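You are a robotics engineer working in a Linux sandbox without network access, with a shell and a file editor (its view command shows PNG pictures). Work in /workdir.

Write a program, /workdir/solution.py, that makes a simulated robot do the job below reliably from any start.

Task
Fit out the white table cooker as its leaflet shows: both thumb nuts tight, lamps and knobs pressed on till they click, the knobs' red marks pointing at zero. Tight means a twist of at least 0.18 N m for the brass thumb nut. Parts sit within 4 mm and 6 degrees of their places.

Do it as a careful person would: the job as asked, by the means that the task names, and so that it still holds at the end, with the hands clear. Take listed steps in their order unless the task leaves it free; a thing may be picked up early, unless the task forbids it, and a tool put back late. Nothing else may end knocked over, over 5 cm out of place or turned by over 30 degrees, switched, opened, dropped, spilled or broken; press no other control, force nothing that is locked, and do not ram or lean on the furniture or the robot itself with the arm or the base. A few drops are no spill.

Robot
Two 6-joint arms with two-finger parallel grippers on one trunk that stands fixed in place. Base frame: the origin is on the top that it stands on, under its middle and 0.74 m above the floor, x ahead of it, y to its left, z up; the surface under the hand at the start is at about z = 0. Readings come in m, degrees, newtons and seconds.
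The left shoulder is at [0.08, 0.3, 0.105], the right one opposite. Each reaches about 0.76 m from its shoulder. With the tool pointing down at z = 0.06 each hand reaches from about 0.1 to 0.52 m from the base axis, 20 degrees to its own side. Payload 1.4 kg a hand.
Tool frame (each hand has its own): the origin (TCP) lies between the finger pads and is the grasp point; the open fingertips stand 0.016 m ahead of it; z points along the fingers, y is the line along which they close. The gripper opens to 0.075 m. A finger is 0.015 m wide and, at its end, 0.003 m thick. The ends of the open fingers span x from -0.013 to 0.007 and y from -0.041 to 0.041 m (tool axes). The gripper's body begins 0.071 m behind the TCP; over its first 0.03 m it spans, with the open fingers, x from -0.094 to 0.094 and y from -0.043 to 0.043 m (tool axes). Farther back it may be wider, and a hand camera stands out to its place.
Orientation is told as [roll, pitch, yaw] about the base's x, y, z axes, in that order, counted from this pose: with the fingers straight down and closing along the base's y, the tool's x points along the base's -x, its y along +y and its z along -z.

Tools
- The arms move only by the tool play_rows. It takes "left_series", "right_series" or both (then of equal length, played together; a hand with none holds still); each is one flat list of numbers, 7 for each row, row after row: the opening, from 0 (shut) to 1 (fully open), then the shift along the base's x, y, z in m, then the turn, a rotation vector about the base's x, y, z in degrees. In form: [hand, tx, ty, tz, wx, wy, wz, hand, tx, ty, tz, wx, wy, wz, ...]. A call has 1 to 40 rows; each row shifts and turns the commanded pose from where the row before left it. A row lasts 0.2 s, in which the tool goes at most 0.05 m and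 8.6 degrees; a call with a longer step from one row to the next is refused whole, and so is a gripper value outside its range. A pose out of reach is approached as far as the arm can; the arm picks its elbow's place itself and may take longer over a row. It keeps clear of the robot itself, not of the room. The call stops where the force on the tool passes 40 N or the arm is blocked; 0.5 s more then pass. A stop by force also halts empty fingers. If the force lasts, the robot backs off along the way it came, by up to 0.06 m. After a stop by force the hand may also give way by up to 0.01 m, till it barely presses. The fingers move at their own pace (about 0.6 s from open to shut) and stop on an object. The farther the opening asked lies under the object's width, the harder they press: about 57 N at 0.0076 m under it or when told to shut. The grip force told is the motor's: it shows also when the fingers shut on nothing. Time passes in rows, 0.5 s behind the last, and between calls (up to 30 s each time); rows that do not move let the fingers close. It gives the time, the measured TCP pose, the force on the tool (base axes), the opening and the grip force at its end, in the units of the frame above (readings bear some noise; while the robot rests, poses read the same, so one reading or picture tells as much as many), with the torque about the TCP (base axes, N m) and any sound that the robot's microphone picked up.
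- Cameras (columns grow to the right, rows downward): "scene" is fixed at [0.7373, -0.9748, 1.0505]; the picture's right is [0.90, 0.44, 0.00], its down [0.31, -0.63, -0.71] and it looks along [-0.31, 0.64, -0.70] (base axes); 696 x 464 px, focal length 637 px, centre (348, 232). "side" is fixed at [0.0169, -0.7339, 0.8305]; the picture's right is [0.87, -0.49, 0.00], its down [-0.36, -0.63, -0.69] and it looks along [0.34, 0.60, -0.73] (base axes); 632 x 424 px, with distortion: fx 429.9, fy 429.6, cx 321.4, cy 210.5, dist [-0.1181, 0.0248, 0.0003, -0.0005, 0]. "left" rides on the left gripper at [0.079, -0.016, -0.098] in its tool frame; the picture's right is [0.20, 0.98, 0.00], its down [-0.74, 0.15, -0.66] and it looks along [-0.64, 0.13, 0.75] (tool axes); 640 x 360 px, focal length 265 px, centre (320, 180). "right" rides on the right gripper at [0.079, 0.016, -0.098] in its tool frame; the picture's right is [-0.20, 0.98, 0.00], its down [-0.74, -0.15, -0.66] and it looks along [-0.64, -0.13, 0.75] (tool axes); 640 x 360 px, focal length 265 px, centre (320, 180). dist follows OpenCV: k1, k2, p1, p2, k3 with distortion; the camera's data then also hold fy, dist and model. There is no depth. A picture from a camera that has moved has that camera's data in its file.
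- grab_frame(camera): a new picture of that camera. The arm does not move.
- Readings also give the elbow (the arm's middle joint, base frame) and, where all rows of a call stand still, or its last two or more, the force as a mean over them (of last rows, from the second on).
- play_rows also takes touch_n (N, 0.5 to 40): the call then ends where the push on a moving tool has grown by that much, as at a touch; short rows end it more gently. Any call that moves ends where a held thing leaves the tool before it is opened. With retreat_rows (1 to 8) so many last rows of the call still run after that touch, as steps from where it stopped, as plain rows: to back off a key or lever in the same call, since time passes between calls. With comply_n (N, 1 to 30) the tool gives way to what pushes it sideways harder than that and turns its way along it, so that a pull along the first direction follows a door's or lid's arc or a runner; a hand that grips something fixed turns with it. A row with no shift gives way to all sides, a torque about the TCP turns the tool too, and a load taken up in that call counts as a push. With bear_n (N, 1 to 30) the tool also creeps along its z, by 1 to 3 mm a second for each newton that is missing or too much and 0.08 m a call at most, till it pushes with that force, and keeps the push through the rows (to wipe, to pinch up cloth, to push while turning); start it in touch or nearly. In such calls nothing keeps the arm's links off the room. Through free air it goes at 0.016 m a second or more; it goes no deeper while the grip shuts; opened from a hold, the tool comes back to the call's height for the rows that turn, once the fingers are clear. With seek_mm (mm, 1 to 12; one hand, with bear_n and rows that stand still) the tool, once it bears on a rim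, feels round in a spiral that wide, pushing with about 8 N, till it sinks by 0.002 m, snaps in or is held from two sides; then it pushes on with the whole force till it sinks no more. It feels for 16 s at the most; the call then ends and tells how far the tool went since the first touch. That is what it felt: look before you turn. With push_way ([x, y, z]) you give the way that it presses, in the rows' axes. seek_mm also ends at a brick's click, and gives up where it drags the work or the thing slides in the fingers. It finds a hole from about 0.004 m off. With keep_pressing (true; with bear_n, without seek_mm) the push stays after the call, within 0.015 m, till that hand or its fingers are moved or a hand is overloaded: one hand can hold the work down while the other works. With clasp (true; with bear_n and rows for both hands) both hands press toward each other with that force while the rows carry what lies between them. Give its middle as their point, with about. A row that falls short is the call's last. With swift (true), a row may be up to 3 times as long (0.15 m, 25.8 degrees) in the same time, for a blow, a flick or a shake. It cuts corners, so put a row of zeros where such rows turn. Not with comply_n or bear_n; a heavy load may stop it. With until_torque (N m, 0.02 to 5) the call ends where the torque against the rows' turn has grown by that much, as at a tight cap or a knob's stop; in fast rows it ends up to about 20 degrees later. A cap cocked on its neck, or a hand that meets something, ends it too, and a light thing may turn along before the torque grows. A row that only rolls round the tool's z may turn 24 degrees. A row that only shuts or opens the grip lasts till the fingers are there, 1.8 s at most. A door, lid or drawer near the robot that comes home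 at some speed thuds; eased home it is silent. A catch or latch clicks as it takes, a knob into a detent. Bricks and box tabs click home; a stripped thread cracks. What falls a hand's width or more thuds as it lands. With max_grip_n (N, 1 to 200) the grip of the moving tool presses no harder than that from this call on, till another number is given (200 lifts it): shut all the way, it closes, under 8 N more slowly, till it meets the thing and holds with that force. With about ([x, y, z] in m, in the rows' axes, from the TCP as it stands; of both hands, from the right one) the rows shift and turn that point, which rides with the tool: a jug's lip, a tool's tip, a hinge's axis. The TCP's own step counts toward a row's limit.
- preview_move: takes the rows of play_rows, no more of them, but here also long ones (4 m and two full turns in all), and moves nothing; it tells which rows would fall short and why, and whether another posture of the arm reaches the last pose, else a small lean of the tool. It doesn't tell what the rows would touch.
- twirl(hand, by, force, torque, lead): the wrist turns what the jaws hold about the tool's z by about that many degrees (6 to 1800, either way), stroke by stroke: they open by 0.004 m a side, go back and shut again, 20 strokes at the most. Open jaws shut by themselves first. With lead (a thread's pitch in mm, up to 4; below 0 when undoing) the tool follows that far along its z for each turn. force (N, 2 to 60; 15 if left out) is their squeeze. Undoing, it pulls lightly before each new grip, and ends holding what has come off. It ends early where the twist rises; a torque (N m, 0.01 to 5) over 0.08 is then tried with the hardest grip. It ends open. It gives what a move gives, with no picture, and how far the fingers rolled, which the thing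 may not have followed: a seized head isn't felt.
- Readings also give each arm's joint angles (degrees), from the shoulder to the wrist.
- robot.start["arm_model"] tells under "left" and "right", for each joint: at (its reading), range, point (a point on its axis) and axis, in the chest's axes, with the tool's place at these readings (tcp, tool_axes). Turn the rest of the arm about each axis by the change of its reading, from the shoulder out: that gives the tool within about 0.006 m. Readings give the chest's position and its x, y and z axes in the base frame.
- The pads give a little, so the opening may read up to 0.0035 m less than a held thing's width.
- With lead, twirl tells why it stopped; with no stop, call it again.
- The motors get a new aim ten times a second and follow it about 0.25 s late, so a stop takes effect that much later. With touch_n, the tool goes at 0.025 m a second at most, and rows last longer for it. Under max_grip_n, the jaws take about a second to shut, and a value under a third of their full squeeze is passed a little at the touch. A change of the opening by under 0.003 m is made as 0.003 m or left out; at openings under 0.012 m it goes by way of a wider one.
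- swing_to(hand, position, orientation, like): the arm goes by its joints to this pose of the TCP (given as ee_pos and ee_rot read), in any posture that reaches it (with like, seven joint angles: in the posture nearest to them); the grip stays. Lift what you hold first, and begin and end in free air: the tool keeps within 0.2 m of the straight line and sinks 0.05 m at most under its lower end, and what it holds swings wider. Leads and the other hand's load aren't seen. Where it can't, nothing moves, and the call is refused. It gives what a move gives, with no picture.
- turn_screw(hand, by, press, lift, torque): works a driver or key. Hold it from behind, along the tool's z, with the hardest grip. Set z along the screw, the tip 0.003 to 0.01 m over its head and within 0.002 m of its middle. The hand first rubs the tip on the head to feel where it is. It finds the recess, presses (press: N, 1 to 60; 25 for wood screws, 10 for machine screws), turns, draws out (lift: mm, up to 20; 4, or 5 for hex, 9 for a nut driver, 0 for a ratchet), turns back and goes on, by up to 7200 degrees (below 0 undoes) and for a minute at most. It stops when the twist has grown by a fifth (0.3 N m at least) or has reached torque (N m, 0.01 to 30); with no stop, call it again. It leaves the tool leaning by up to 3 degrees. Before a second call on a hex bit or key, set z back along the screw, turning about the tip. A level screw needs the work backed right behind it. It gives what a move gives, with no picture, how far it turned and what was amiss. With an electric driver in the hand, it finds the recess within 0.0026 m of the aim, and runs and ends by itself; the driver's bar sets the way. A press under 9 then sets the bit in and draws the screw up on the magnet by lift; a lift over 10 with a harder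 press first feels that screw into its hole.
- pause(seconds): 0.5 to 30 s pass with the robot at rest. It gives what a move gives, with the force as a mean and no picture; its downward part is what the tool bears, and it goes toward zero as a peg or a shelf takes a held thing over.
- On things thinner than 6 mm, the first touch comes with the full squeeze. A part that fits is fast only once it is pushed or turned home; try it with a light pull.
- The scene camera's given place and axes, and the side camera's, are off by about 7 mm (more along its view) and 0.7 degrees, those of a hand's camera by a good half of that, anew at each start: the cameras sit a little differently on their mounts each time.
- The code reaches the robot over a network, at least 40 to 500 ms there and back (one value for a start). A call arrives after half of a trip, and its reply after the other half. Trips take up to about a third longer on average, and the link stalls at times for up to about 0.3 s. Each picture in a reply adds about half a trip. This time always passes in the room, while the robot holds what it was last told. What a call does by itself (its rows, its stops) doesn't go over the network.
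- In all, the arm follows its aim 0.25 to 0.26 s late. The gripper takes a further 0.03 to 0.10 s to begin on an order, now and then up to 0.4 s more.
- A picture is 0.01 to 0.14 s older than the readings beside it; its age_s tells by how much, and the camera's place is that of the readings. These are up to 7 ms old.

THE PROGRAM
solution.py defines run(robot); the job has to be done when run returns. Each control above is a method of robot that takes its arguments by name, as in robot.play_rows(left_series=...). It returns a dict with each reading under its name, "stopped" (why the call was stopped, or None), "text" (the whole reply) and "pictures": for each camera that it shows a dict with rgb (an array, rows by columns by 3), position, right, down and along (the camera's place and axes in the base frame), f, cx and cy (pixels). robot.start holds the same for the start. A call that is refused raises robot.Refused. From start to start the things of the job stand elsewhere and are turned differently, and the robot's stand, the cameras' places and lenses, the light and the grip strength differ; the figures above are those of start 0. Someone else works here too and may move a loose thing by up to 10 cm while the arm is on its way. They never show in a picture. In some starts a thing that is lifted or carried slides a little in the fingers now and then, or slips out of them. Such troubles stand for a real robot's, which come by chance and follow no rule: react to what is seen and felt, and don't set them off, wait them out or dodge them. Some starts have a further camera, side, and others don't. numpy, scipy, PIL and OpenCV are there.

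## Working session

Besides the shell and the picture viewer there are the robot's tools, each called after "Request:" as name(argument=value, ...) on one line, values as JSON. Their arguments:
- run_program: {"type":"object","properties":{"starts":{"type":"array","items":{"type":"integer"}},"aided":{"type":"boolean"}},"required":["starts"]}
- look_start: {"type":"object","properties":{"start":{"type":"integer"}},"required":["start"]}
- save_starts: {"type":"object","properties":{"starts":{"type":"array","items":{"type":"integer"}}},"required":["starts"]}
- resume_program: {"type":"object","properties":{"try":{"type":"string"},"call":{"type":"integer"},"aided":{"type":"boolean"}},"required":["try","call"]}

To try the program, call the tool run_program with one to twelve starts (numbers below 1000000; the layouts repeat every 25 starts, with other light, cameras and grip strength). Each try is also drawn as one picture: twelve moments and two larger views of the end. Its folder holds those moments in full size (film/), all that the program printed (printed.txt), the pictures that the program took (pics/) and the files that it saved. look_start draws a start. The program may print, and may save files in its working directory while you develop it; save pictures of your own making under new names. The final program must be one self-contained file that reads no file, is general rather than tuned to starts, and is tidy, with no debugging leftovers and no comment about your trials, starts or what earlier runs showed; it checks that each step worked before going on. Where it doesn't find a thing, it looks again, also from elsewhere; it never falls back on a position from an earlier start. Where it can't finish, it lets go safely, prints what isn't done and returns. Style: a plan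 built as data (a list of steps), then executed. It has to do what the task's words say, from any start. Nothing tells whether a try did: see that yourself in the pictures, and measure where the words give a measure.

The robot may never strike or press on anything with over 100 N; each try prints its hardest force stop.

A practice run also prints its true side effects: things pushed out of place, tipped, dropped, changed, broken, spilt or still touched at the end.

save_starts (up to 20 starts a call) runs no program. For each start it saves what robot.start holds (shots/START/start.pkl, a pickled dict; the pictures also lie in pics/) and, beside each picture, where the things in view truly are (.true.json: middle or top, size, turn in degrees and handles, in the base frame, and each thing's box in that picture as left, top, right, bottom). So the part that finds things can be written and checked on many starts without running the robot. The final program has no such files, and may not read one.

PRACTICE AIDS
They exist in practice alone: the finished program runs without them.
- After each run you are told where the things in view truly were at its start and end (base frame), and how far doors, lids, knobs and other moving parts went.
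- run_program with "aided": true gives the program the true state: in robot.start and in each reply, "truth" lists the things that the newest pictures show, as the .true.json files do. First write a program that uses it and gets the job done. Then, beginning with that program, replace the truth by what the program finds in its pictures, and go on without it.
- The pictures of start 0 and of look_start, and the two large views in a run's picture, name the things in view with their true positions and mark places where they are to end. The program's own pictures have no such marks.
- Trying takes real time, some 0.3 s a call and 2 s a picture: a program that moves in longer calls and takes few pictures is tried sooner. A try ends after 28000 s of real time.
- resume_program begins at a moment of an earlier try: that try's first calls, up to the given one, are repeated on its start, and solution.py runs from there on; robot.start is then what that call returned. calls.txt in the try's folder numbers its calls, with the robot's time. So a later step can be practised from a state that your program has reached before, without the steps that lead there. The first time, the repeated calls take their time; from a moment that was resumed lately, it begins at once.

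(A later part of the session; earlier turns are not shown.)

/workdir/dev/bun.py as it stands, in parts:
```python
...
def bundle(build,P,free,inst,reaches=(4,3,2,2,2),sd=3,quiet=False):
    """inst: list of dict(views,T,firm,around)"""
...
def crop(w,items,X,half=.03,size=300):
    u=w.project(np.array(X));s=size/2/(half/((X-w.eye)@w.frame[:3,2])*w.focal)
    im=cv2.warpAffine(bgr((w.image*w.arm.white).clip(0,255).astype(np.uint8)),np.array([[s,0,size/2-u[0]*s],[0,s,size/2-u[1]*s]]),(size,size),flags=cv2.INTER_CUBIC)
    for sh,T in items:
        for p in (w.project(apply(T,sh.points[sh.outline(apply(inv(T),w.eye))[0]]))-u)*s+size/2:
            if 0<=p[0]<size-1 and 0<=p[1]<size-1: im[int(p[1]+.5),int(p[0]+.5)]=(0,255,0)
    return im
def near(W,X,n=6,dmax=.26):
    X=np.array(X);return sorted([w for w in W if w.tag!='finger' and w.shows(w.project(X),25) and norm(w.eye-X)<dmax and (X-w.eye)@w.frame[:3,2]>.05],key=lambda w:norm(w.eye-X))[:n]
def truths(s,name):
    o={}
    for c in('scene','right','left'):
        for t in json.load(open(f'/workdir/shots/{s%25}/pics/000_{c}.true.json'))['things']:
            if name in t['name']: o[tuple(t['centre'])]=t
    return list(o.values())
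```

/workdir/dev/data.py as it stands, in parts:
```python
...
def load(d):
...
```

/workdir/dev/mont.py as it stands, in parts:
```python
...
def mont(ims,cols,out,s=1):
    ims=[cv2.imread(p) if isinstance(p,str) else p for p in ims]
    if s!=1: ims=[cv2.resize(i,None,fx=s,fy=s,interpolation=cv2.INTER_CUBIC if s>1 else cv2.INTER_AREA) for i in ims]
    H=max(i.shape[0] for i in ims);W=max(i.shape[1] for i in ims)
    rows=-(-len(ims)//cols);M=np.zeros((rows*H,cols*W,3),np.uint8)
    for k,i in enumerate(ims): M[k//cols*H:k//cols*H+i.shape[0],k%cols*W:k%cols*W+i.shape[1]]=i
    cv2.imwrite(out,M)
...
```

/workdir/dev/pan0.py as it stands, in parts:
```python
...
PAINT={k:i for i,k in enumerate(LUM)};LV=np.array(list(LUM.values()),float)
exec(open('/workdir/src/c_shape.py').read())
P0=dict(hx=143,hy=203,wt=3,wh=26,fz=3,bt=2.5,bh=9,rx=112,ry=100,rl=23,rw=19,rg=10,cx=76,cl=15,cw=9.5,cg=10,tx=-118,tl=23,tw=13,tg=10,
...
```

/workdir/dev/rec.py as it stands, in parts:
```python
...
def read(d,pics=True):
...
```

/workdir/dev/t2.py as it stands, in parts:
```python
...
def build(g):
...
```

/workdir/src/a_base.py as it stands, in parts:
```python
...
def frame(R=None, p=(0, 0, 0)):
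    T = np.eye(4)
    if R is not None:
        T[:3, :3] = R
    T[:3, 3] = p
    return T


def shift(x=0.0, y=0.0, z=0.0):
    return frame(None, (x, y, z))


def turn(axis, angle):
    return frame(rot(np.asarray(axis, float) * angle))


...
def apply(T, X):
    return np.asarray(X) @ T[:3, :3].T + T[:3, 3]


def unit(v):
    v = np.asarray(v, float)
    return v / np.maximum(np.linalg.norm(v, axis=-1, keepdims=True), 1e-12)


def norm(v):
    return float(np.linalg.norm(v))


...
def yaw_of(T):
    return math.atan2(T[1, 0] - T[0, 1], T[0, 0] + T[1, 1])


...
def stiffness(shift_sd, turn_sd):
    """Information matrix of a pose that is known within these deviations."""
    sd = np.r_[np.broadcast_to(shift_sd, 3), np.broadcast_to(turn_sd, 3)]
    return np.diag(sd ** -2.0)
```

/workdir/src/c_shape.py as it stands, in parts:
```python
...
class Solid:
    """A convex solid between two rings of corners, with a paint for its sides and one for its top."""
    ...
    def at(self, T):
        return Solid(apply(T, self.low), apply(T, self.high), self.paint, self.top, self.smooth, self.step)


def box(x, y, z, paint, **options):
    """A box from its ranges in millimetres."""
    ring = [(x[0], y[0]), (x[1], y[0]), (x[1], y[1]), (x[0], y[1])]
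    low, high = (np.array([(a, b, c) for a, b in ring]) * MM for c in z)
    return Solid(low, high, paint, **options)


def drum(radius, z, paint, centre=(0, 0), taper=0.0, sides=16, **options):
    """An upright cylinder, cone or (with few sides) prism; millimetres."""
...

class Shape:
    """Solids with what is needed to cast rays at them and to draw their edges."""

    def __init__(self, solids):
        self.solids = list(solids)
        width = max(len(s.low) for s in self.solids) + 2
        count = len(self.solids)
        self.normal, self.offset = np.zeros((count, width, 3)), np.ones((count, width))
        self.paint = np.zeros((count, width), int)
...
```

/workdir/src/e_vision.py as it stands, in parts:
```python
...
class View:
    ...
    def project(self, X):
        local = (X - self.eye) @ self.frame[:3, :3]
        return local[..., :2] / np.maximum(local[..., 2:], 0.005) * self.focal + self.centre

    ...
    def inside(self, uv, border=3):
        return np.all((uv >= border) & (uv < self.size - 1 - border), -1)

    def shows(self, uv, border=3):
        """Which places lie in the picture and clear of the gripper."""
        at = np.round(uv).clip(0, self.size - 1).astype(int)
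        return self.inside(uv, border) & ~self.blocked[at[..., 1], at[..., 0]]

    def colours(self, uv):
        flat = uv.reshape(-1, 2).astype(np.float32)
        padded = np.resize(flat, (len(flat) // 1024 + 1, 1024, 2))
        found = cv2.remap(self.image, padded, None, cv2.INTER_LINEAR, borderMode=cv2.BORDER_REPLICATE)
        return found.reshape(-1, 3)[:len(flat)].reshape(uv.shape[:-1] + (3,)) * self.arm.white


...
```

View /workdir/v/a.png

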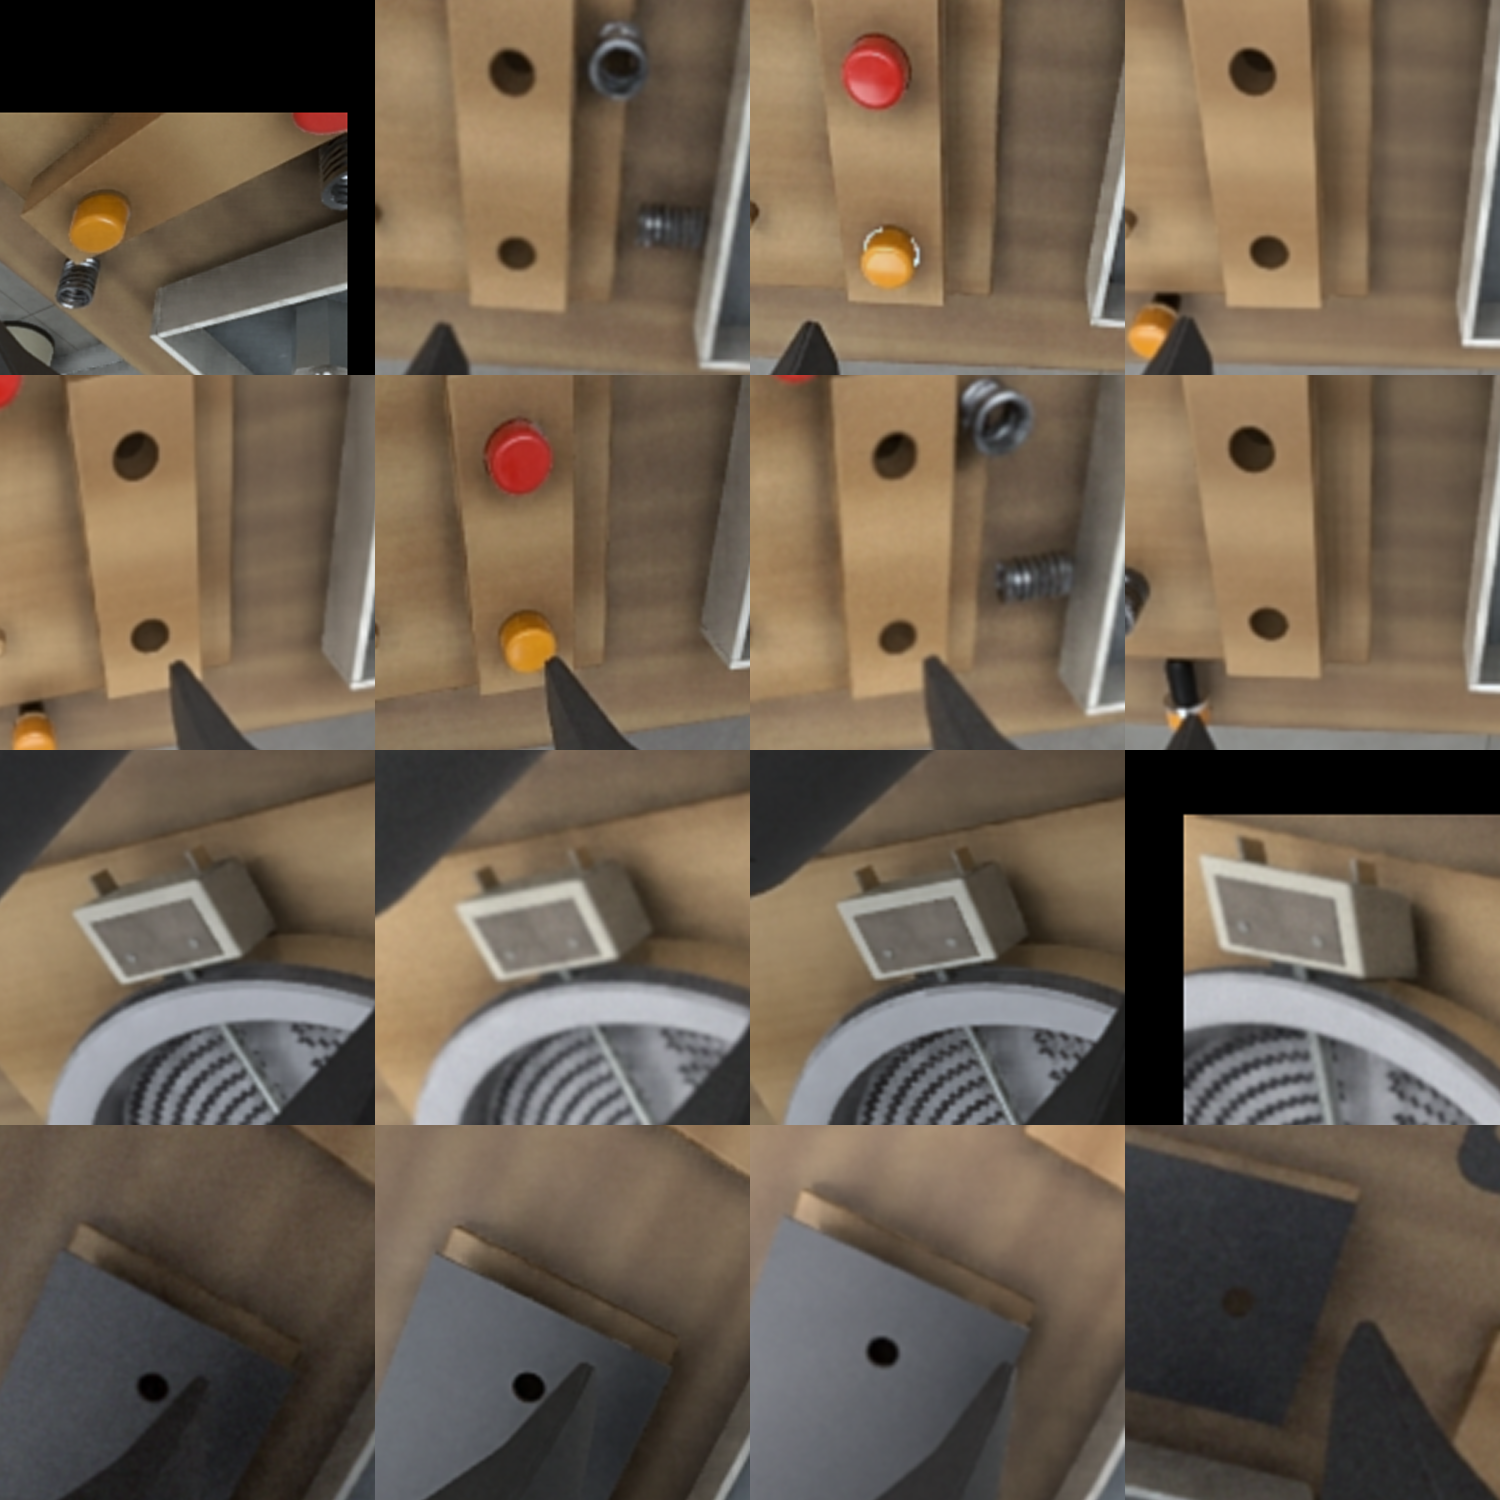

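```bash
cd /workdir; export OMP_NUM_THREADS=1; cat > dev/t5.py <<'E'
from bun import *
ALL=pickle.load(open('/tmp/ALL.pkl','rb'))
def insts(name,nom,dz,off=0,ss=None,tilt=0,n=8):
    out=[]
    for s in ss or ALL:
        for t in truths(s,name):
            if t['tilt']!=tilt: continue
            T=frame(rot(EZ*(t['yaw']-nom)*DEG),[*t['centre'][:2],t['foot_top_z'][0]])@shift(x=off)
            for h in HANDS:
                V=near(ALL[s][h],np.array(t['centre']),n)
                if len(V)>=3: out.append(dict(views=V,T=T,firm=stiffness([2*MM,2*MM,.4*MM],[.2*DEG,.2*DEG,3*DEG]),s=s,around=lambda e,r:(np.full(len(r),FAR),np.full(len(r),PAINT['board']))))
    return out
def show(I,sh,half,n=6,c=(0,0,.01)):
    ims=[]
    for i in I:
        X=apply(i['T'],c)
        for w in i['views'][:2]:
            if w.inside(w.project(X),40): ims.append((norm(w.eye-X),crop(w,[(sh,i['T'])],X,half,300)))
    ims.sort(key=lambda a:a[0]);return [a[1] for a in ims[:n]]
def go(name,nom,build,P,half,n=5,c=(0,0,.01),fix=(),**k):
    I=insts(name,nom,0,**k);P={a:b+.013 for a,b in P.items()}
    sh=Shape(build(type('g',(),P)))
    for i in I:
        fs=[Fit(sh,i['T']@turn(EZ,a),i['views'],i['firm'],(6,4,3,2),i['around']) for a in(0,math.pi)];f=max(fs,key=lambda f:f.support);i['flip']=f is fs[1];i['d']=gap(f.pose,i['T'])[:3]/MM;i['T']=f.pose;i['sup']=f.support
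    print(name,[(i['s'],int(i['flip']),round(i['sup'],2)) for i in I]);print(np.mean([i['d'] for i in I],0),np.std([i['d'] for i in I],0))
    I=[i for i in I if i['sup']>.4]
    P,sh=bundle(build,P,[a for a in P if a not in fix],I);return show(I,sh,half,n,c)
if __name__=='__main__':
  o=[]
  def reg(g): return [box((-g.x,g.x),(-g.y,g.y),(0,g.h1),'black'),box((-g.x,g.x),(-g.y,g.y),(g.h1,g.h2),'board',top='shine'),box((g.l1,g.l2),(-g.ly,g.ly),(g.h2-1,g.h2+.1),'blue'),box((g.x-1,g.x+.1),(-g.by,g.by),(g.b1,g.b2),'blue'),drum(g.r,(g.h2,g.top),'shine',sides=10)]+[box((g.tx,g.tx+1),(s*g.ty-3,s*g.ty+3),(g.h2,g.tz),'brass') for s in(1,-1)]
  o+=go('regulator',90,reg,dict(x=17,y=21,h1=17,h2=21,l1=8,l2=16.5,ly=20,by=16,b1=4,b2=13,r=3,top=47,tx=-14,ty=13,tz=25),.036,c=(0,0,.02))
  def knob(g): return [drum(g.r,(0,g.h),'white',taper=g.t,sides=24),box((g.m1,g.m2),(-g.w,g.w),(g.h-1,g.h+.2),'red'),box((-g.r-.2,-g.r+3),(-g.w,g.w),(g.s1,g.s2),'red')]
  o+=go('knob',90,knob,dict(r=17,h=17,t=1.5,m1=-15,m2=0,w=1.4,s1=6,s2=15),.025)
  def term(g): return [box((-g.x,g.x),(-g.y,g.y),(0,g.h),'white')]+[drum(g.r,(g.h-1,g.h+.3),'brass',(0,k*g.p),sides=10) for k in(-1,0,1)]+[drum(g.hr,(-g.x-.1,g.x+.1),'black',(-g.hz,k*g.p),sides=10).at(turn(EY,math.pi/2)) for k in(-1,0,1)]
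  o+=go('terminal',90,term,dict(x=11,y=21,h=19.5,r=3.2,p=13,hr=3,hz=8),.03)
  def nut(g): return [drum(g.r,(g.h1,g.h),'brass',sides=20),drum(g.c,(0,g.h1),'brass'),drum(g.hr,(1,g.h+.1),'black',sides=10)]
  o+=go('nut',90,nut,dict(r=13,h1=5,h=14,c=6,hr=3),.02)
  def spr(g): return [drum(g.r,(0,g.h),'spring')]
  o+=go('spring',90,spr,dict(r=7.5,h=20),.02)
  mont(o,5,'v/a.png')
E
python3 dev/t5.py
```

```text
regulator [(27, 0, np.float64(0.41)), (27, 0, np.float64(0.47)), (37, 0, np.float64(0.61)), (39, 0, np.float64(0.53)), (0, 0, np.float64(0.66)), (1, 0, np.float64(0.74)), (3, 0, np.float64(0.76)), (3, 0, np.float64(0.77)), (5, 0, np.float64(0.56)), (8, 0, np.float64(0.75)), (11, 0, np.float64(0.75))]
[ 0.3153 -0.095   0.9649] [0.8893 0.3169 0.6908]
support 0.78 {'x': '16.67(0.04)', 'y': '20.81(0.04)', 'h1': '17.19(0.08)', 'h2': '22.88(0.09)', 'l1': '7.39(0.07)', 'l2': '16.44(0.07)', 'ly': '19.81(0.08)', 'by': '16.23(2.05)', 'b1': '4.98(0.46)', 'b2': '13.60(0.50)', 'r': '2.89(0.16)', 'top': '45.37(0.45)', 'tx': '-13.75(0.07)', 'ty': '13.84(0.09)', 'tz': '25.39(0.15)'}
knob [(0, 0, np.float64(0.63)), (1, 0, np.float64(0.68)), (3, 0, np.float64(0.63)), (5, 0, np.float64(0.57)), (8, 0, np.float64(0.68)), (11, 0, np.float64(0.63))]
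[ 0.2647 -0.3563  0.7697] [0.9754 0.2925 0.4472]
support 0.80 {'r': '16.76(0.11)', 'h': '16.69(0.28)', 't': '0.38(0.12)', 'm1': '-15.16(0.15)', 'm2': '-1.66(0.20)', 'w': '1.37(0.05)', 's1': '5.14(1.08)', 's2': '16.89(0.66)'}
terminal [(37, 1, np.float64(0.59)), (39, 1, np.float64(0.61)), (0, 1, np.float64(0.76)), (1, 1, np.float64(0.76)), (3, 1, np.float64(0.85)), (5, 1, np.float64(0.78))]
[ 0.7747 -0.0293 -0.5033] [0.6347 0.2515 0.364 ]
support 0.80 {'x': '10.81(0.06)', 'y': '20.78(0.07)', 'h': '18.56(0.14)', 'r': '3.28(0.07)', 'p': '13.06(0.08)', 'hr': '2.80(0.08)', 'hz': '7.77(0.15)'}
nut [(1, 0, np.float64(0.71))]
[-0.1121  0.3156  0.338 ] [0. 0. 0.]
support 0.75 {'r': '13.22(0.20)', 'h1': '6.05(0.99)', 'h': '13.74(0.97)', 'c': '6.01(3.00)', 'hr': '2.46(0.33)'}
spring [(27, 1, np.float64(0.54)), (27, 0, np.float64(0.58)), (27, 0, np.float64(0.51)), (39, 0, np.float64(0.48)), (0, 0, np.float64(0.7)), (0, 1, np.float64(0.71)), (1, 0, np.float64(0.72)), (1, 1, np.float64(0.7)), (3, 1, np.float64(0.68)), (5, 0, np.float64(0.67)), (5, 0, np.float64(0.62)), (5, 0, np.float64(0.63)), (11, 1, np.float64(0.6)), (11, 1, np.float64(0.65)), (11, 0, np.float64(0.45))]
[-0.1262  0.2337 -0.1259] [1.1208 0.4013 0.2038]
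support 0.76 {'r': '7.04(0.05)', 'h': '19.55(0.23)'}
```

View /workdir/v/a.png

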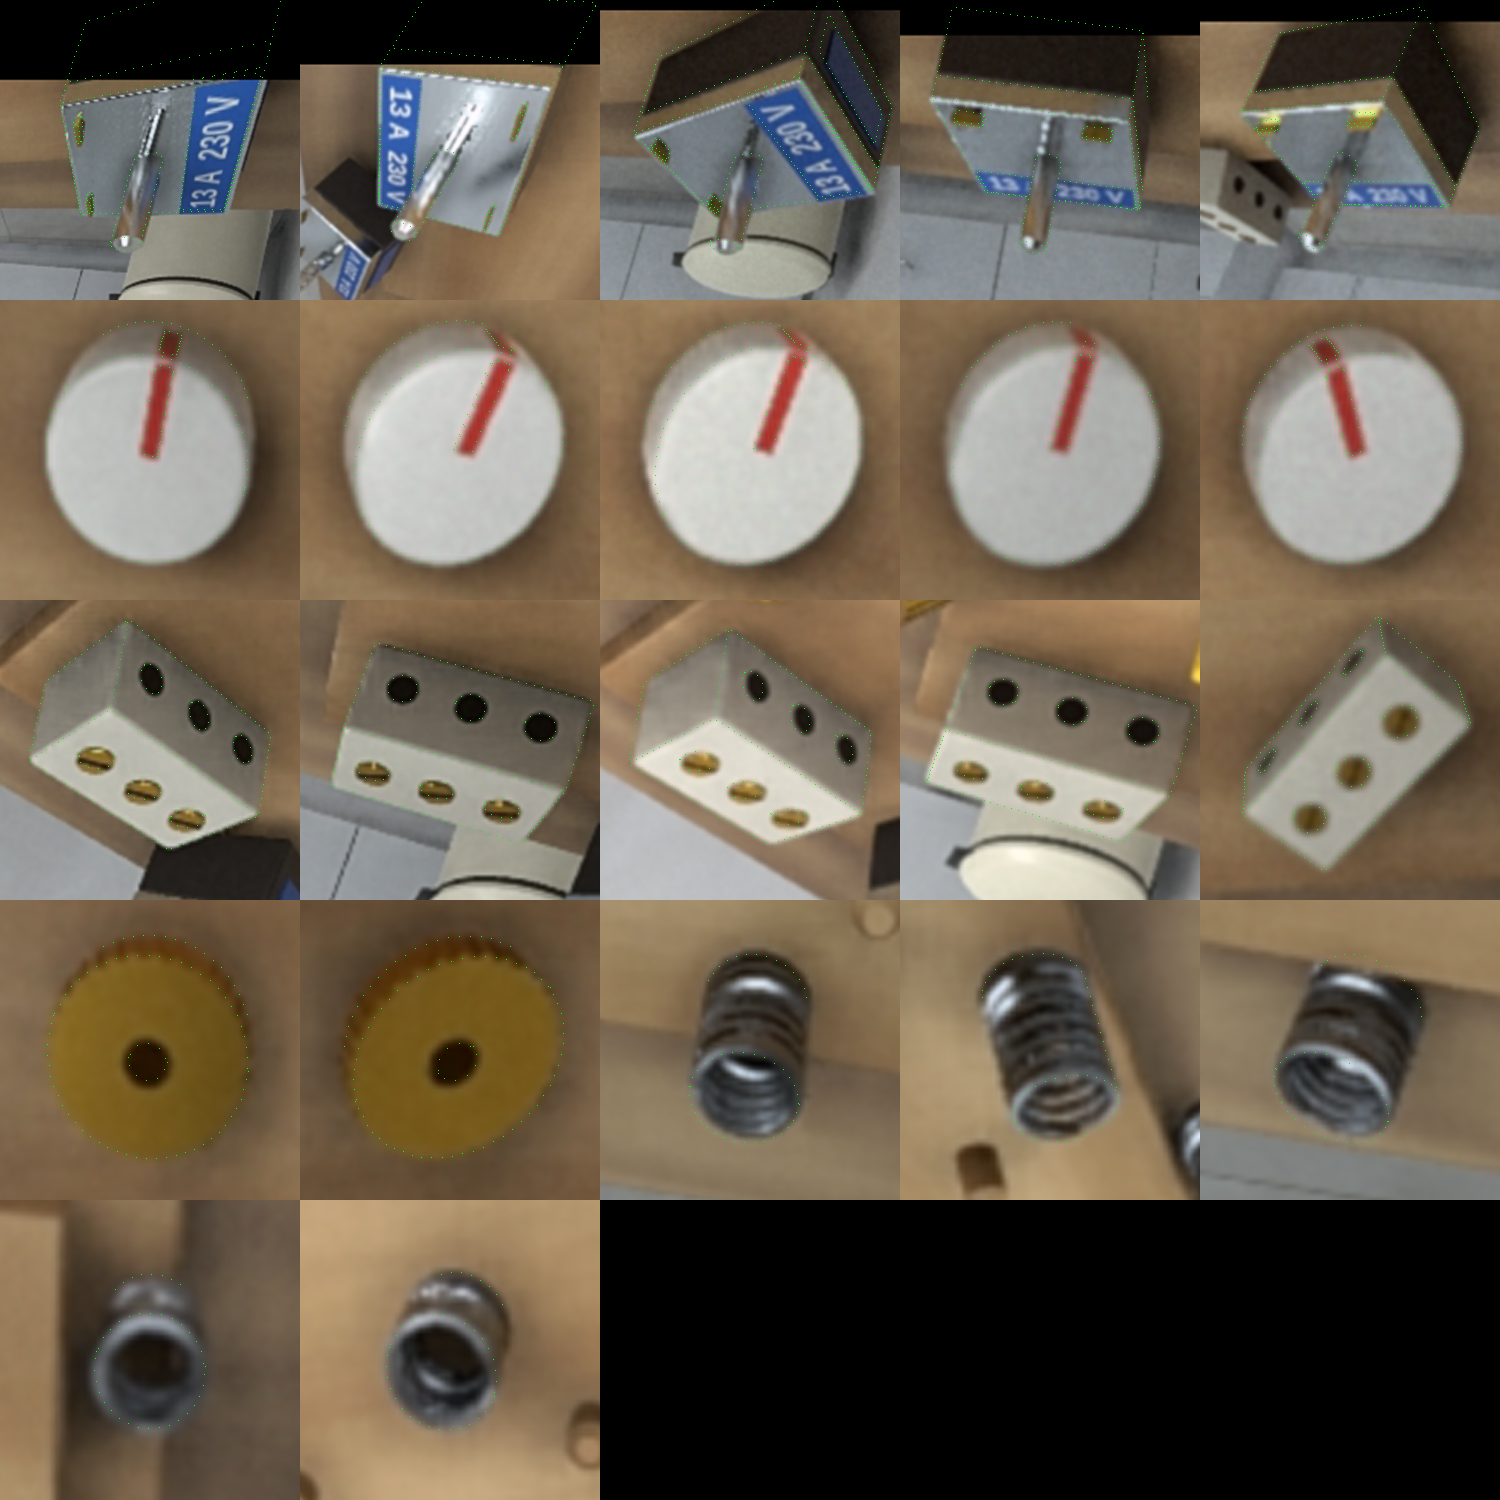

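```bash
cd /workdir; export OMP_NUM_THREADS=1; cat > dev/t6.py <<'E'
from bun import *
ALL=pickle.load(open('/tmp/ALL.pkl','rb'))
def mosaic(W,xr,yr,z,res=.5,grid=50):
    X,Y=np.meshgrid(np.arange(xr[1],xr[0],-res),np.arange(yr[1],yr[0],-res),indexing='ij');P=np.stack([X,Y,X*0+z],-1)*MM
    acc=np.zeros(P.shape);ws=np.zeros(X.shape)
    for w in W:
        uv=w.project(P);d=P-w.eye;r=np.linalg.norm(d,axis=-1);wt=w.shows(uv)*(d@w.frame[:3,2]>.03)*(np.abs(d[...,2])/r/r)**8
        acc+=w.colours(uv)*wt[...,None];ws+=wt
    im=bgr((acc/(ws[...,None]+1e-9)).clip(0,255).astype(np.uint8))
    for x in range(-(-xr[0]//grid)*grid,xr[1],grid):
        for y in range(-(-yr[0]//grid)*grid,yr[1],grid):
            p=(int((yr[1]-y)/res),int((xr[1]-x)/res));cv2.drawMarker(im,p,(0,255,0),0,7)
            if x%100==0 and y%100==0: cv2.putText(im,f'{x},{y}',p,0,.4,(0,255,255))
    return im
if __name__=='__main__':
    s=int(sys.argv[1]);W=[w for h in HANDS for w in ALL[s][h]]
    cv2.imwrite('v/a.png',mosaic(W,(40,540),(-520,520),8,.65))
E
python3 dev/t6.py 3
```

```text
(no output)
```

View /workdir/v/a.png

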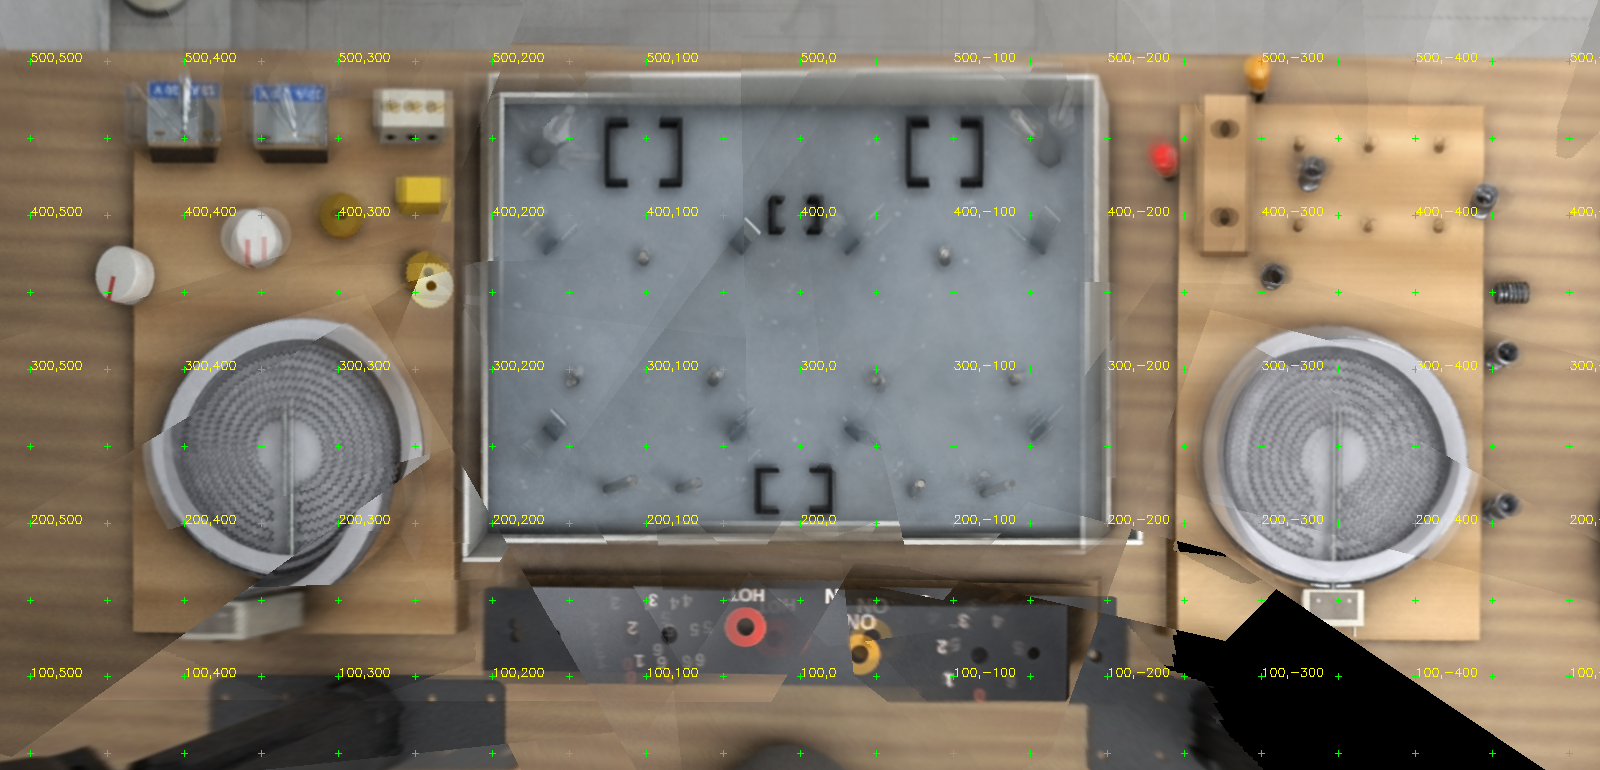

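```bash
cd /workdir; export OMP_NUM_THREADS=1; cat > dev/t7.py <<'E'
from bun import *
ALL=pickle.load(open('/tmp/ALL.pkl','rb'));ims=[]
for s in ALL:
  c=np.array(truths(s,'panel')[0]['centre'])
  for h in HANDS:
    for w in ALL[s][h]:
      for dy in(.15,-.15,0.06,-.06):
        X=c+[0,dy,-.012];d=unit(X-w.eye)
        if w.shows(w.project(X),50) and d@w.frame[:3,2]>.3 and norm(X-w.eye)<.33: ims.append((-abs(d[0]),crop(w,[],X,.07,375)));break
ims.sort(key=lambda a:a[0]);mont([a[1] for a in ims[:12]],4,'v/a.png')
E
python3 dev/t7.py
```

```text
(no output)
```

View /workdir/v/a.png

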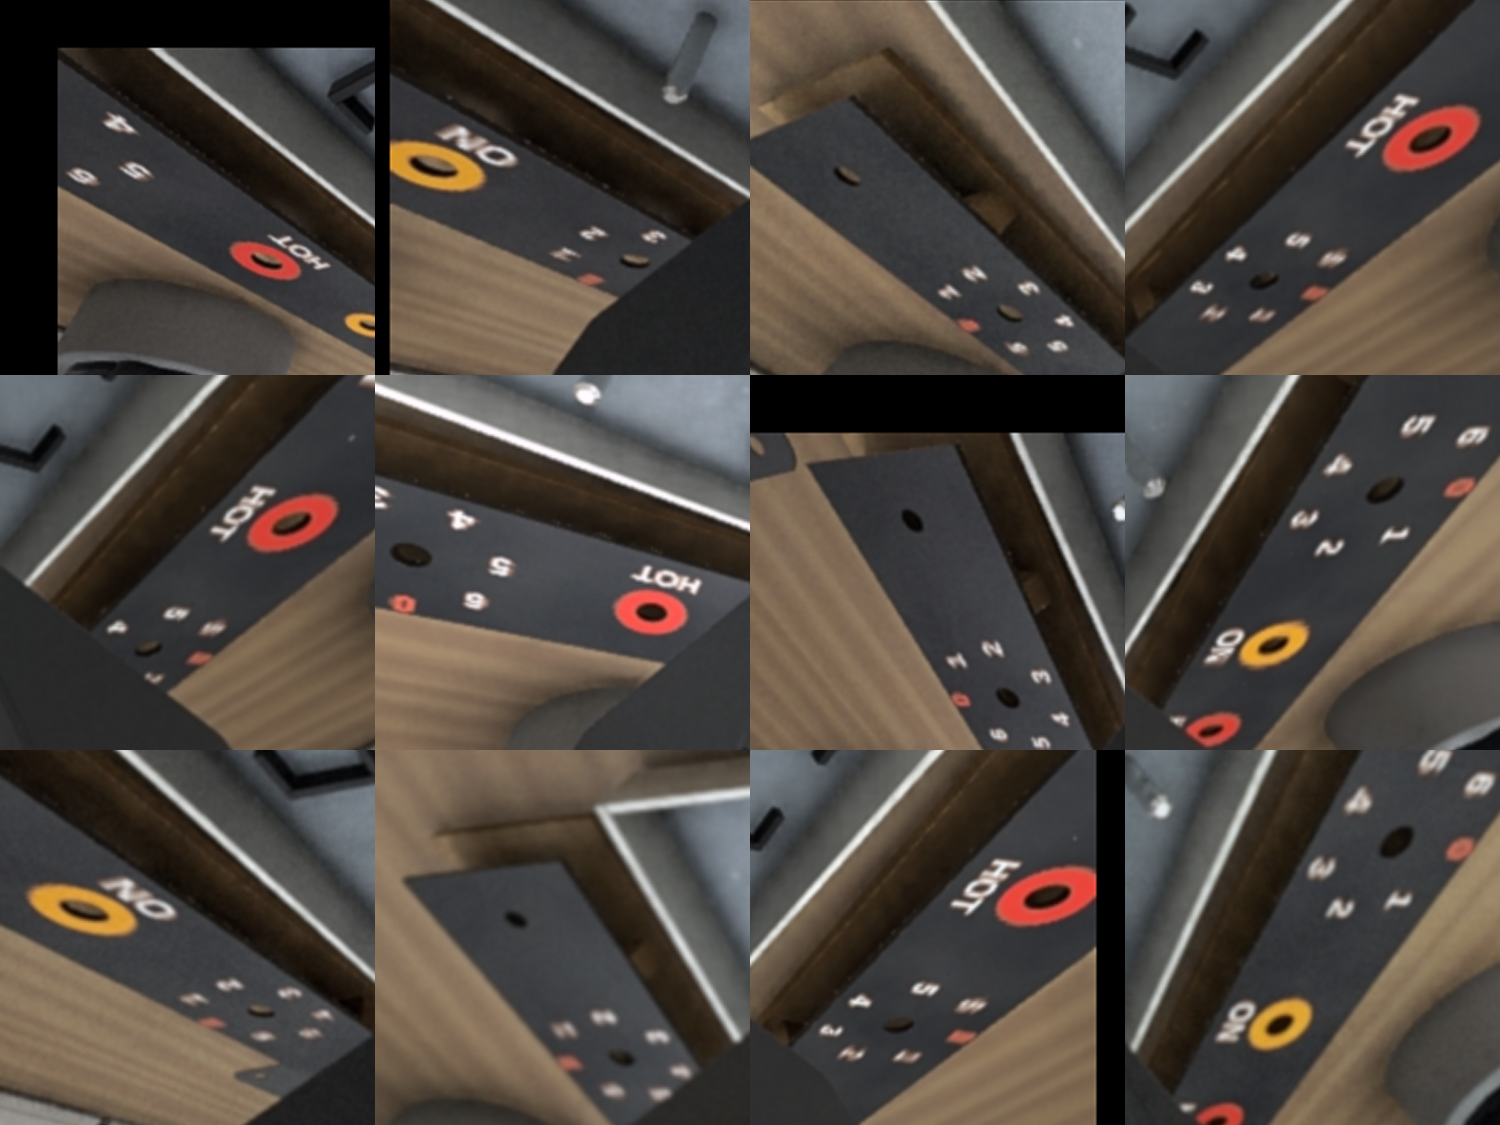

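```bash
cd /workdir; export OMP_NUM_THREADS=1; python3 - <<'E'
s=open('src/c_shape.py').read()
s=s.replace('''class Shape:''','''def hoop(inner, outer, z, paint, sides=32, **options):
    """A ring wall made of wedges; millimetres."""
    a = math.pi / sides
    grow = 2 / (1 + math.cos(a))
    ring = [(r * grow * math.cos(a), r * grow * math.sin(s * a)) for r, s in ((inner, -1), (outer, -1), (outer, 1), (inner, 1))]
    wedge = Solid(*(np.array([(x, y, c) for x, y in ring]) * MM for c in z), paint, **options)
    return [wedge.at(turn(EZ, 2 * a * k)) for k in range(sides)]


class Shape:''')
open('src/c_shape.py','w').write(s)
E
cat > dev/t8.py <<'E'
from t5 import *
def el(g): return hoop(g.ri,g.ro,(g.hf,g.hr),'coil',top='ring',step=4*MM)+hoop(g.ro,g.R,(g.h0,g.hd),'steel',step=4*MM)+[drum(g.ri+1,(0,g.hf),'coil',sides=32,step=FAR),box((g.x0,g.x1),(-g.y,g.y),(g.z0,g.z1),'wall',top='rim'),box((g.x0+3,g.x1-3),(-g.y+3,g.y-3),(g.z1-1,g.z1+.5),'steel')]
I=insts('element',180,0,off=.012,n=10)
for i in I: i['firm']=stiffness([3*MM,3*MM,.4*MM],[.2*DEG,.2*DEG,3*DEG])
P=dict(ri=69,ro=80,hf=12,hr=29,R=82.5,h0=0,hd=22,x0=-101,x1=-85,y=18,z0=4,z1=26);P={a:b+.013 for a,b in P.items()}
P,sh=bundle(el,P,list(P),I,(8,6,4,3,2,2))
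print([(i['s'],round(i['fit'].support,2),(gap(i['T'],i['T0'])[:3]/MM).round(1)) for i in I])
mont(show(I,sh,.04,5,(-.09,0,.02))+[crop(w,[(sh,i['T'])],apply(i['T'],X),.04) for i in I[:5] for w in i['views'][:1] for X in([.075,0,.02],[0,.075,.02])],5,'v/a.png')
E
python3 dev/t8.py
```

```text
support 0.85 {'ri': '68.62(0.10)', 'ro': '80.70(0.11)', 'hf': '12.01(3.00)', 'hr': '27.13(0.43)', 'R': '82.71(0.45)', 'h0': '0.01(3.00)', 'hd': '22.01(3.00)', 'x0': '-101.51(1.10)', 'x1': '-84.49(0.27)', 'y': '17.89(0.53)', 'z0': '6.11(1.29)', 'z1': '24.07(0.68)'}
[(27, np.float64(0.83), array([ 0.3, -0. , -0.8])), (37, np.float64(0.85), array([-0. , -0.6,  0.2])), (39, np.float64(0.87), array([-0.1, -0.3,  0.2]))]
```

View /workdir/v/a.png

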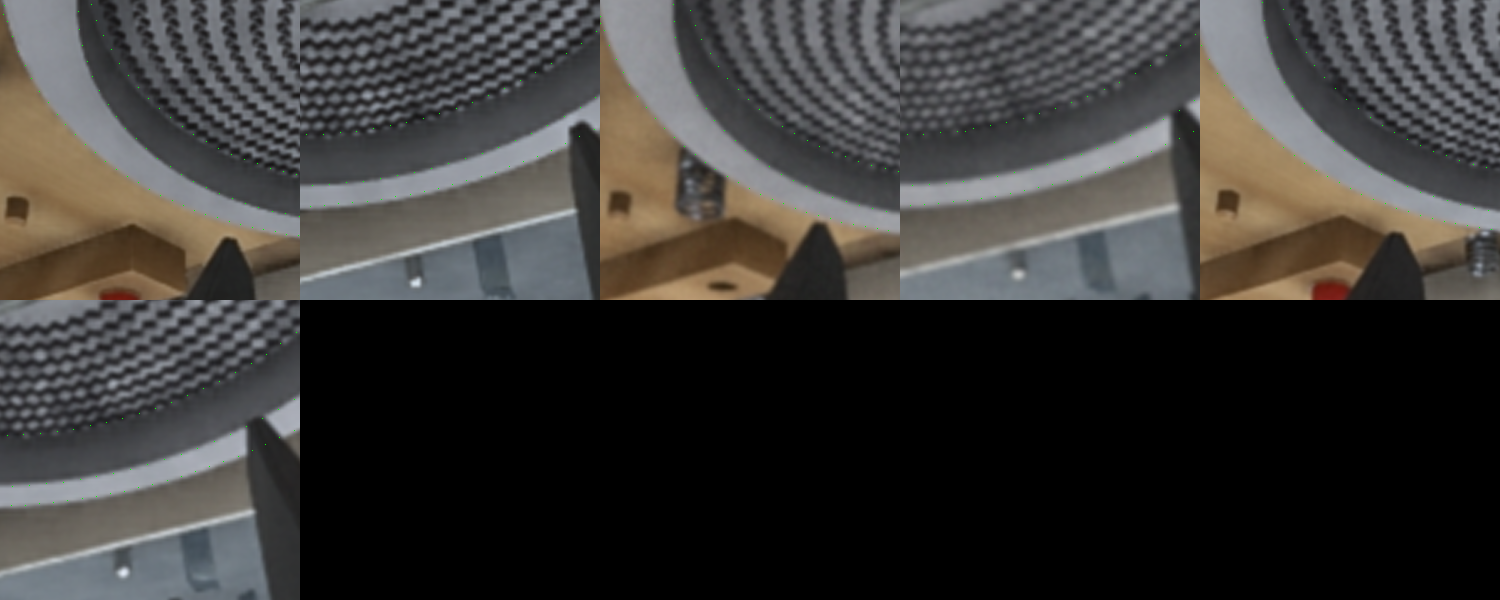

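```bash
cd /workdir; export OMP_NUM_THREADS=1; cat > dev/t8.py <<'E'
from t5 import *
import t5,bun
t5.near=lambda W,X,n: bun.near(W,X,n,.36)
def el(g): return hoop(g.ri,g.ro,(g.hf,g.hr),'panel',top='ring',step=4*MM)+hoop(g.ro,g.R,(g.h0,g.hd),'steel',step=4*MM)+[drum(g.ri+1,(0,g.hf),'coil',sides=32,step=FAR),box((g.x0,g.x1),(-g.y,g.y),(g.z0,g.z1),'wall',top='rim'),box((g.x0+3,g.x1-3),(-g.y+3,g.y-3),(g.z1-1,g.z1+.5),'steel')]
I=insts('element',180,0,off=.012,n=14)
for i in I: i['firm']=stiffness([3*MM,3*MM,.4*MM],[.2*DEG,.2*DEG,3*DEG])
P=dict(ri=69,ro=81,hf=12,hr=28,R=82.5,h0=0,hd=20,x0=-101,x1=-85,y=18,z0=4,z1=25);P={a:b+.013 for a,b in P.items()}
P,sh=bundle(el,P,list(P),I,(8,6,4,3,2,2))
print([(i['s'],len(i['views']),round(i['fit'].support,2),(gap(i['T'],i['T0'])[:3]/MM).round(1)) for i in I])
ims=[]
for i in I:
  for w in i['views']:
    for X in([-.09,0,.015],[0,.08,.015],[0,-.08,.015],[.08,0,.015]):
      Y=apply(i['T'],X);d=unit(w.eye-Y);n=i['T'][:3,:3]@unit(np.array(X)*[1,1,0])
      if w.shows(w.project(Y),40): ims.append((-(d@n+(.5 if X[0]<0 else 0))+norm(w.eye-Y)*3,crop(w,[(sh,i['T'])],Y,.035)))
ims.sort(key=lambda a:a[0]);mont([a[1] for a in ims[:15]],5,'v/a.png')
E
python3 dev/t8.py
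```

```text
support 0.83 {'ri': '68.62(0.05)', 'ro': '80.70(0.05)', 'hf': '8.72(0.29)', 'hr': '27.17(0.23)', 'R': '82.68(0.20)', 'h0': '-0.36(2.33)', 'hd': '19.06(0.66)', 'x0': '-105.22(0.13)', 'x1': '-84.35(0.08)', 'y': '17.75(0.09)', 'z0': '5.85(0.56)', 'z1': '24.35(0.26)'}
[(27, 5, np.float64(0.76), array([ 0.2, -0. , -0.6])), (37, 5, np.float64(0.76), array([-0.1, -0.2,  0.1])), (39, 5, np.float64(0.81), array([-0.1, -0.1,  0.1])), (0, 3, np.float64(0.83), array([ 0.5, -0.2,  0.6])), (1, 3, np.float64(0.86), array([-0. , -0.5,  0.2])), (3, 3, np.float64(0.89), array([-2.4,  1.1, -0.1])), (3, 3, np.float64(0.85), array([ 1.9, -0.2,  0.3])), (5, 3, np.float64(0.89), array([-0.1,  0.4,  0.2])), (5, 3, np.float64(0.84), array([-0.2, -0.5,  0.1])), (8, 3, np.float64(0.8), array([ 1.1,  0.3, -0.1])), (11, 3, np.float64(0.84), array([ 2. , -0.6, -1. ]))]
```

View /workdir/v/a.png

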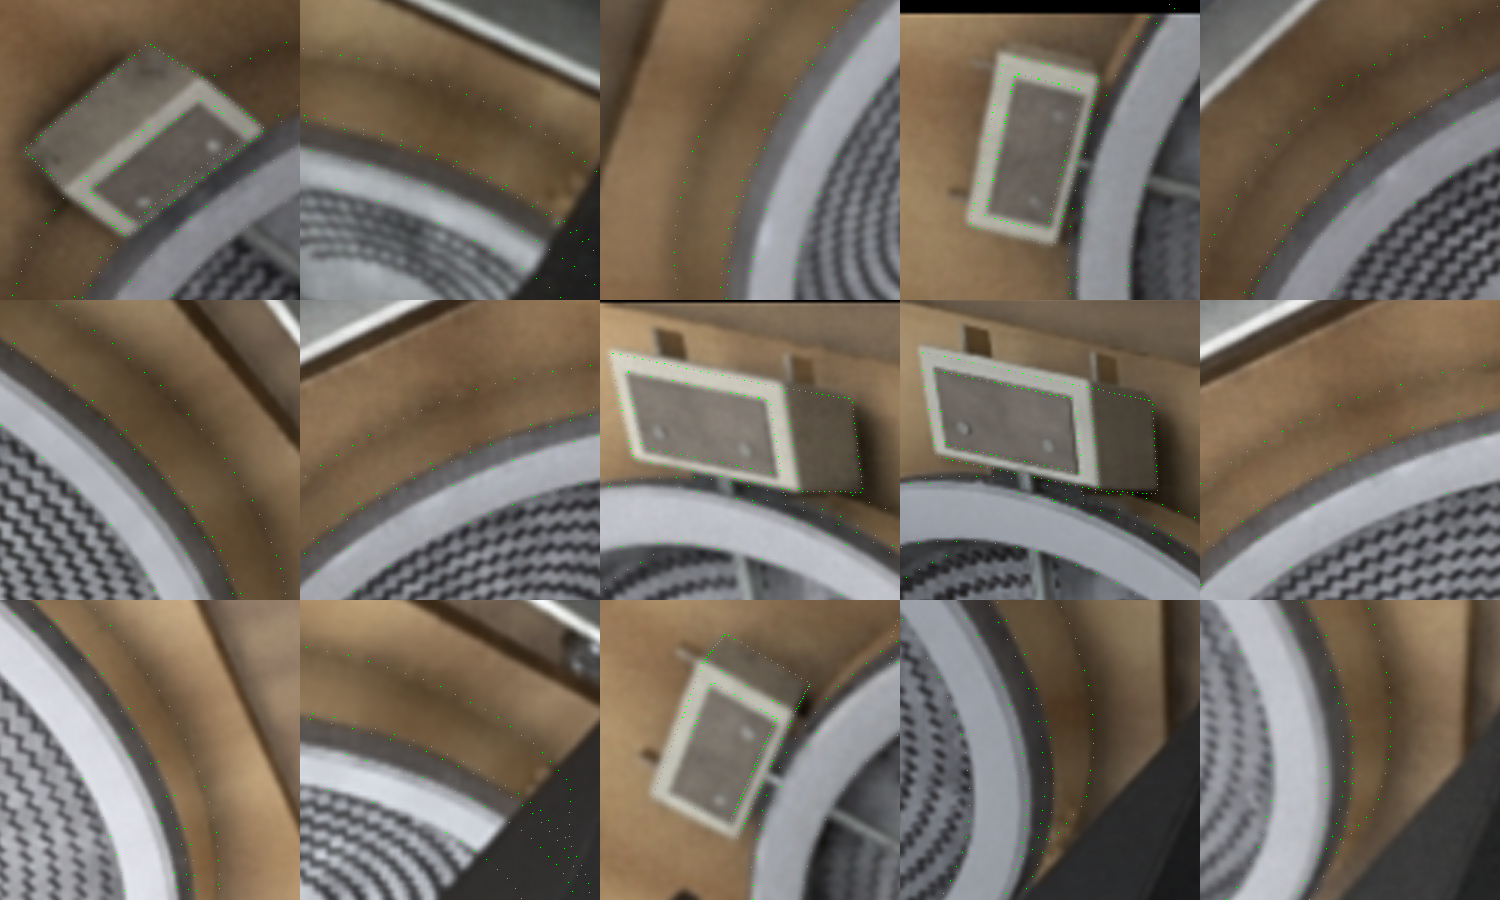

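```bash
cd /workdir; export OMP_NUM_THREADS=1; cat > dev/t9.py <<'E'
from t5 import *
def mk(h,c,ss=None):
    return [dict(s=s,views=[w for w in ALL[s][h] if w.tag!='finger'],T=shift(c[0]*MM,(c[1]+50*(s%25 in(1,4)))*MM),firm=stiffness([8*MM,8*MM,.3*MM],[.1*DEG,.1*DEG,2*DEG])) for s in ss or ALL]
def rep(I): print([(i['s'],round(i['fit'].support,2),(i['T'][:3,3]/MM).round(1),round(yaw_of(i['T'])/DEG,1)) for i in I])
def lb(g): return [box((-g.x,g.x),(-g.y,g.y),(0,g.h),'table',top='board',step=6*MM)]
def rb(g): return lb(g)+[box((g.x0,g.x1),(g.y0,g.y1),(8,g.hz),'table',top='board',step=3*MM)]+[drum(g.r,(g.hz-1,g.hz+.1),'black',(x,g.hy)) for x in(g.ha,g.hb)]+[drum(g.pr,(8,g.pz),'table',(x,g.py+k*g.pp),top='board',sides=10) for x in(g.pa,g.pb) for k in(-1,0,1)]
I=mk('left',(299,328));P,sh=bundle(lb,dict(x=171.01,y=105.01,h=8.01),['x','y','h'],I,(10,8,6,4,3,2));rep(I)
I=mk('right',(297,-344));P=dict(x=173,y=98,h=8,x0=72,x1=170,y0=54,y1=82,hz=26,r=5.5,ha=96,hb=152,hy=68,pr=3,pz=18,pa=96,pb=147,py=-25,pp=45.5);P={a:b+.013 for a,b in P.items()}
P,sh=bundle(rb,P,list(P),I,(10,8,6,4,3,2,2));rep(I)
mont(show(I,sh,.07,5,(.12,.06,.02))+show(I,sh,.07,5,(.12,-.04,.02)),5,'v/a.png')
E
python3 dev/t9.py; grep -h lamp v/layouts.txt
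```

```text
support 0.67 {'x': '172.71(0.18)', 'y': '104.62(0.11)', 'h': '6.71(0.25)'}
[(27, np.float64(0.61), array([299.5, 329.8,  -0.1]), -0.1), (37, np.float64(0.62), array([299.3, 330.1,  -0.2]), -0.0), (39, np.float64(0.63), array([300.4, 332.6,  -0. ]), 1.9), (0, np.float64(0.66), array([300. , 330.1,   0. ]), -0.2), (1, np.float64(0.65), array([299.3, 379.7,   0. ]), 0.1), (3, np.float64(0.64), array([301.6, 330. ,   0.1]), -0.3), (5, np.float64(0.69), array([299.4, 329.7,  -0.1]), 0.0), (8, np.float64(0.74), array([302.7, 329.1,  -0.1]), 0.1), (11, np.float64(0.74), array([301.5, 329.3,   0. ]), 0.4)]
support 0.72 {'x': '174.44(0.13)', 'y': '99.51(0.10)', 'h': '6.92(0.18)', 'x0': '71.37(0.22)', 'x1': '165.83(0.21)', 'y0': '55.14(0.14)', 'y1': '84.78(0.13)', 'hz': '27.38(0.15)', 'r': '5.59(0.04)', 'ha': '94.03(0.17)', 'hb': '145.94(0.17)', 'hy': '69.90(0.13)', 'pr': '3.21(0.05)', 'pz': '15.68(0.18)', 'pa': '94.02(0.17)', 'pb': '145.97(0.17)', 'py': '-23.91(0.14)', 'pp': '46.00(0.09)'}
[(27, np.float64(0.49), array([ 301.3, -344.9,   -0.2]), -0.0), (37, np.float64(0.79), array([ 301.1, -345.1,   -0.2]), -0.0), (39, np.float64(0.65), array([ 301.1, -345. ,   -0.2]), 0.0), (0, np.float64(0.55), array([ 300.6, -344.7,    0.1]), -0.2), (1, np.float64(0.81), array([ 300.6, -294.3,   -0.1]), -0.1), (3, np.float64(0.81), array([ 298.7, -344.6,   -0.1]), -0.4), (5, np.float64(0.82), array([ 300.9, -344.9,    0.1]), -0.0), (8, np.float64(0.82), array([ 301.4, -345. ,    0.3]), -0.0), (11, np.float64(0.77), array([ 302.6, -345.1,    0. ]), 0.2)]
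  e pilot lamp: 474 -262 22 y109   | 
```

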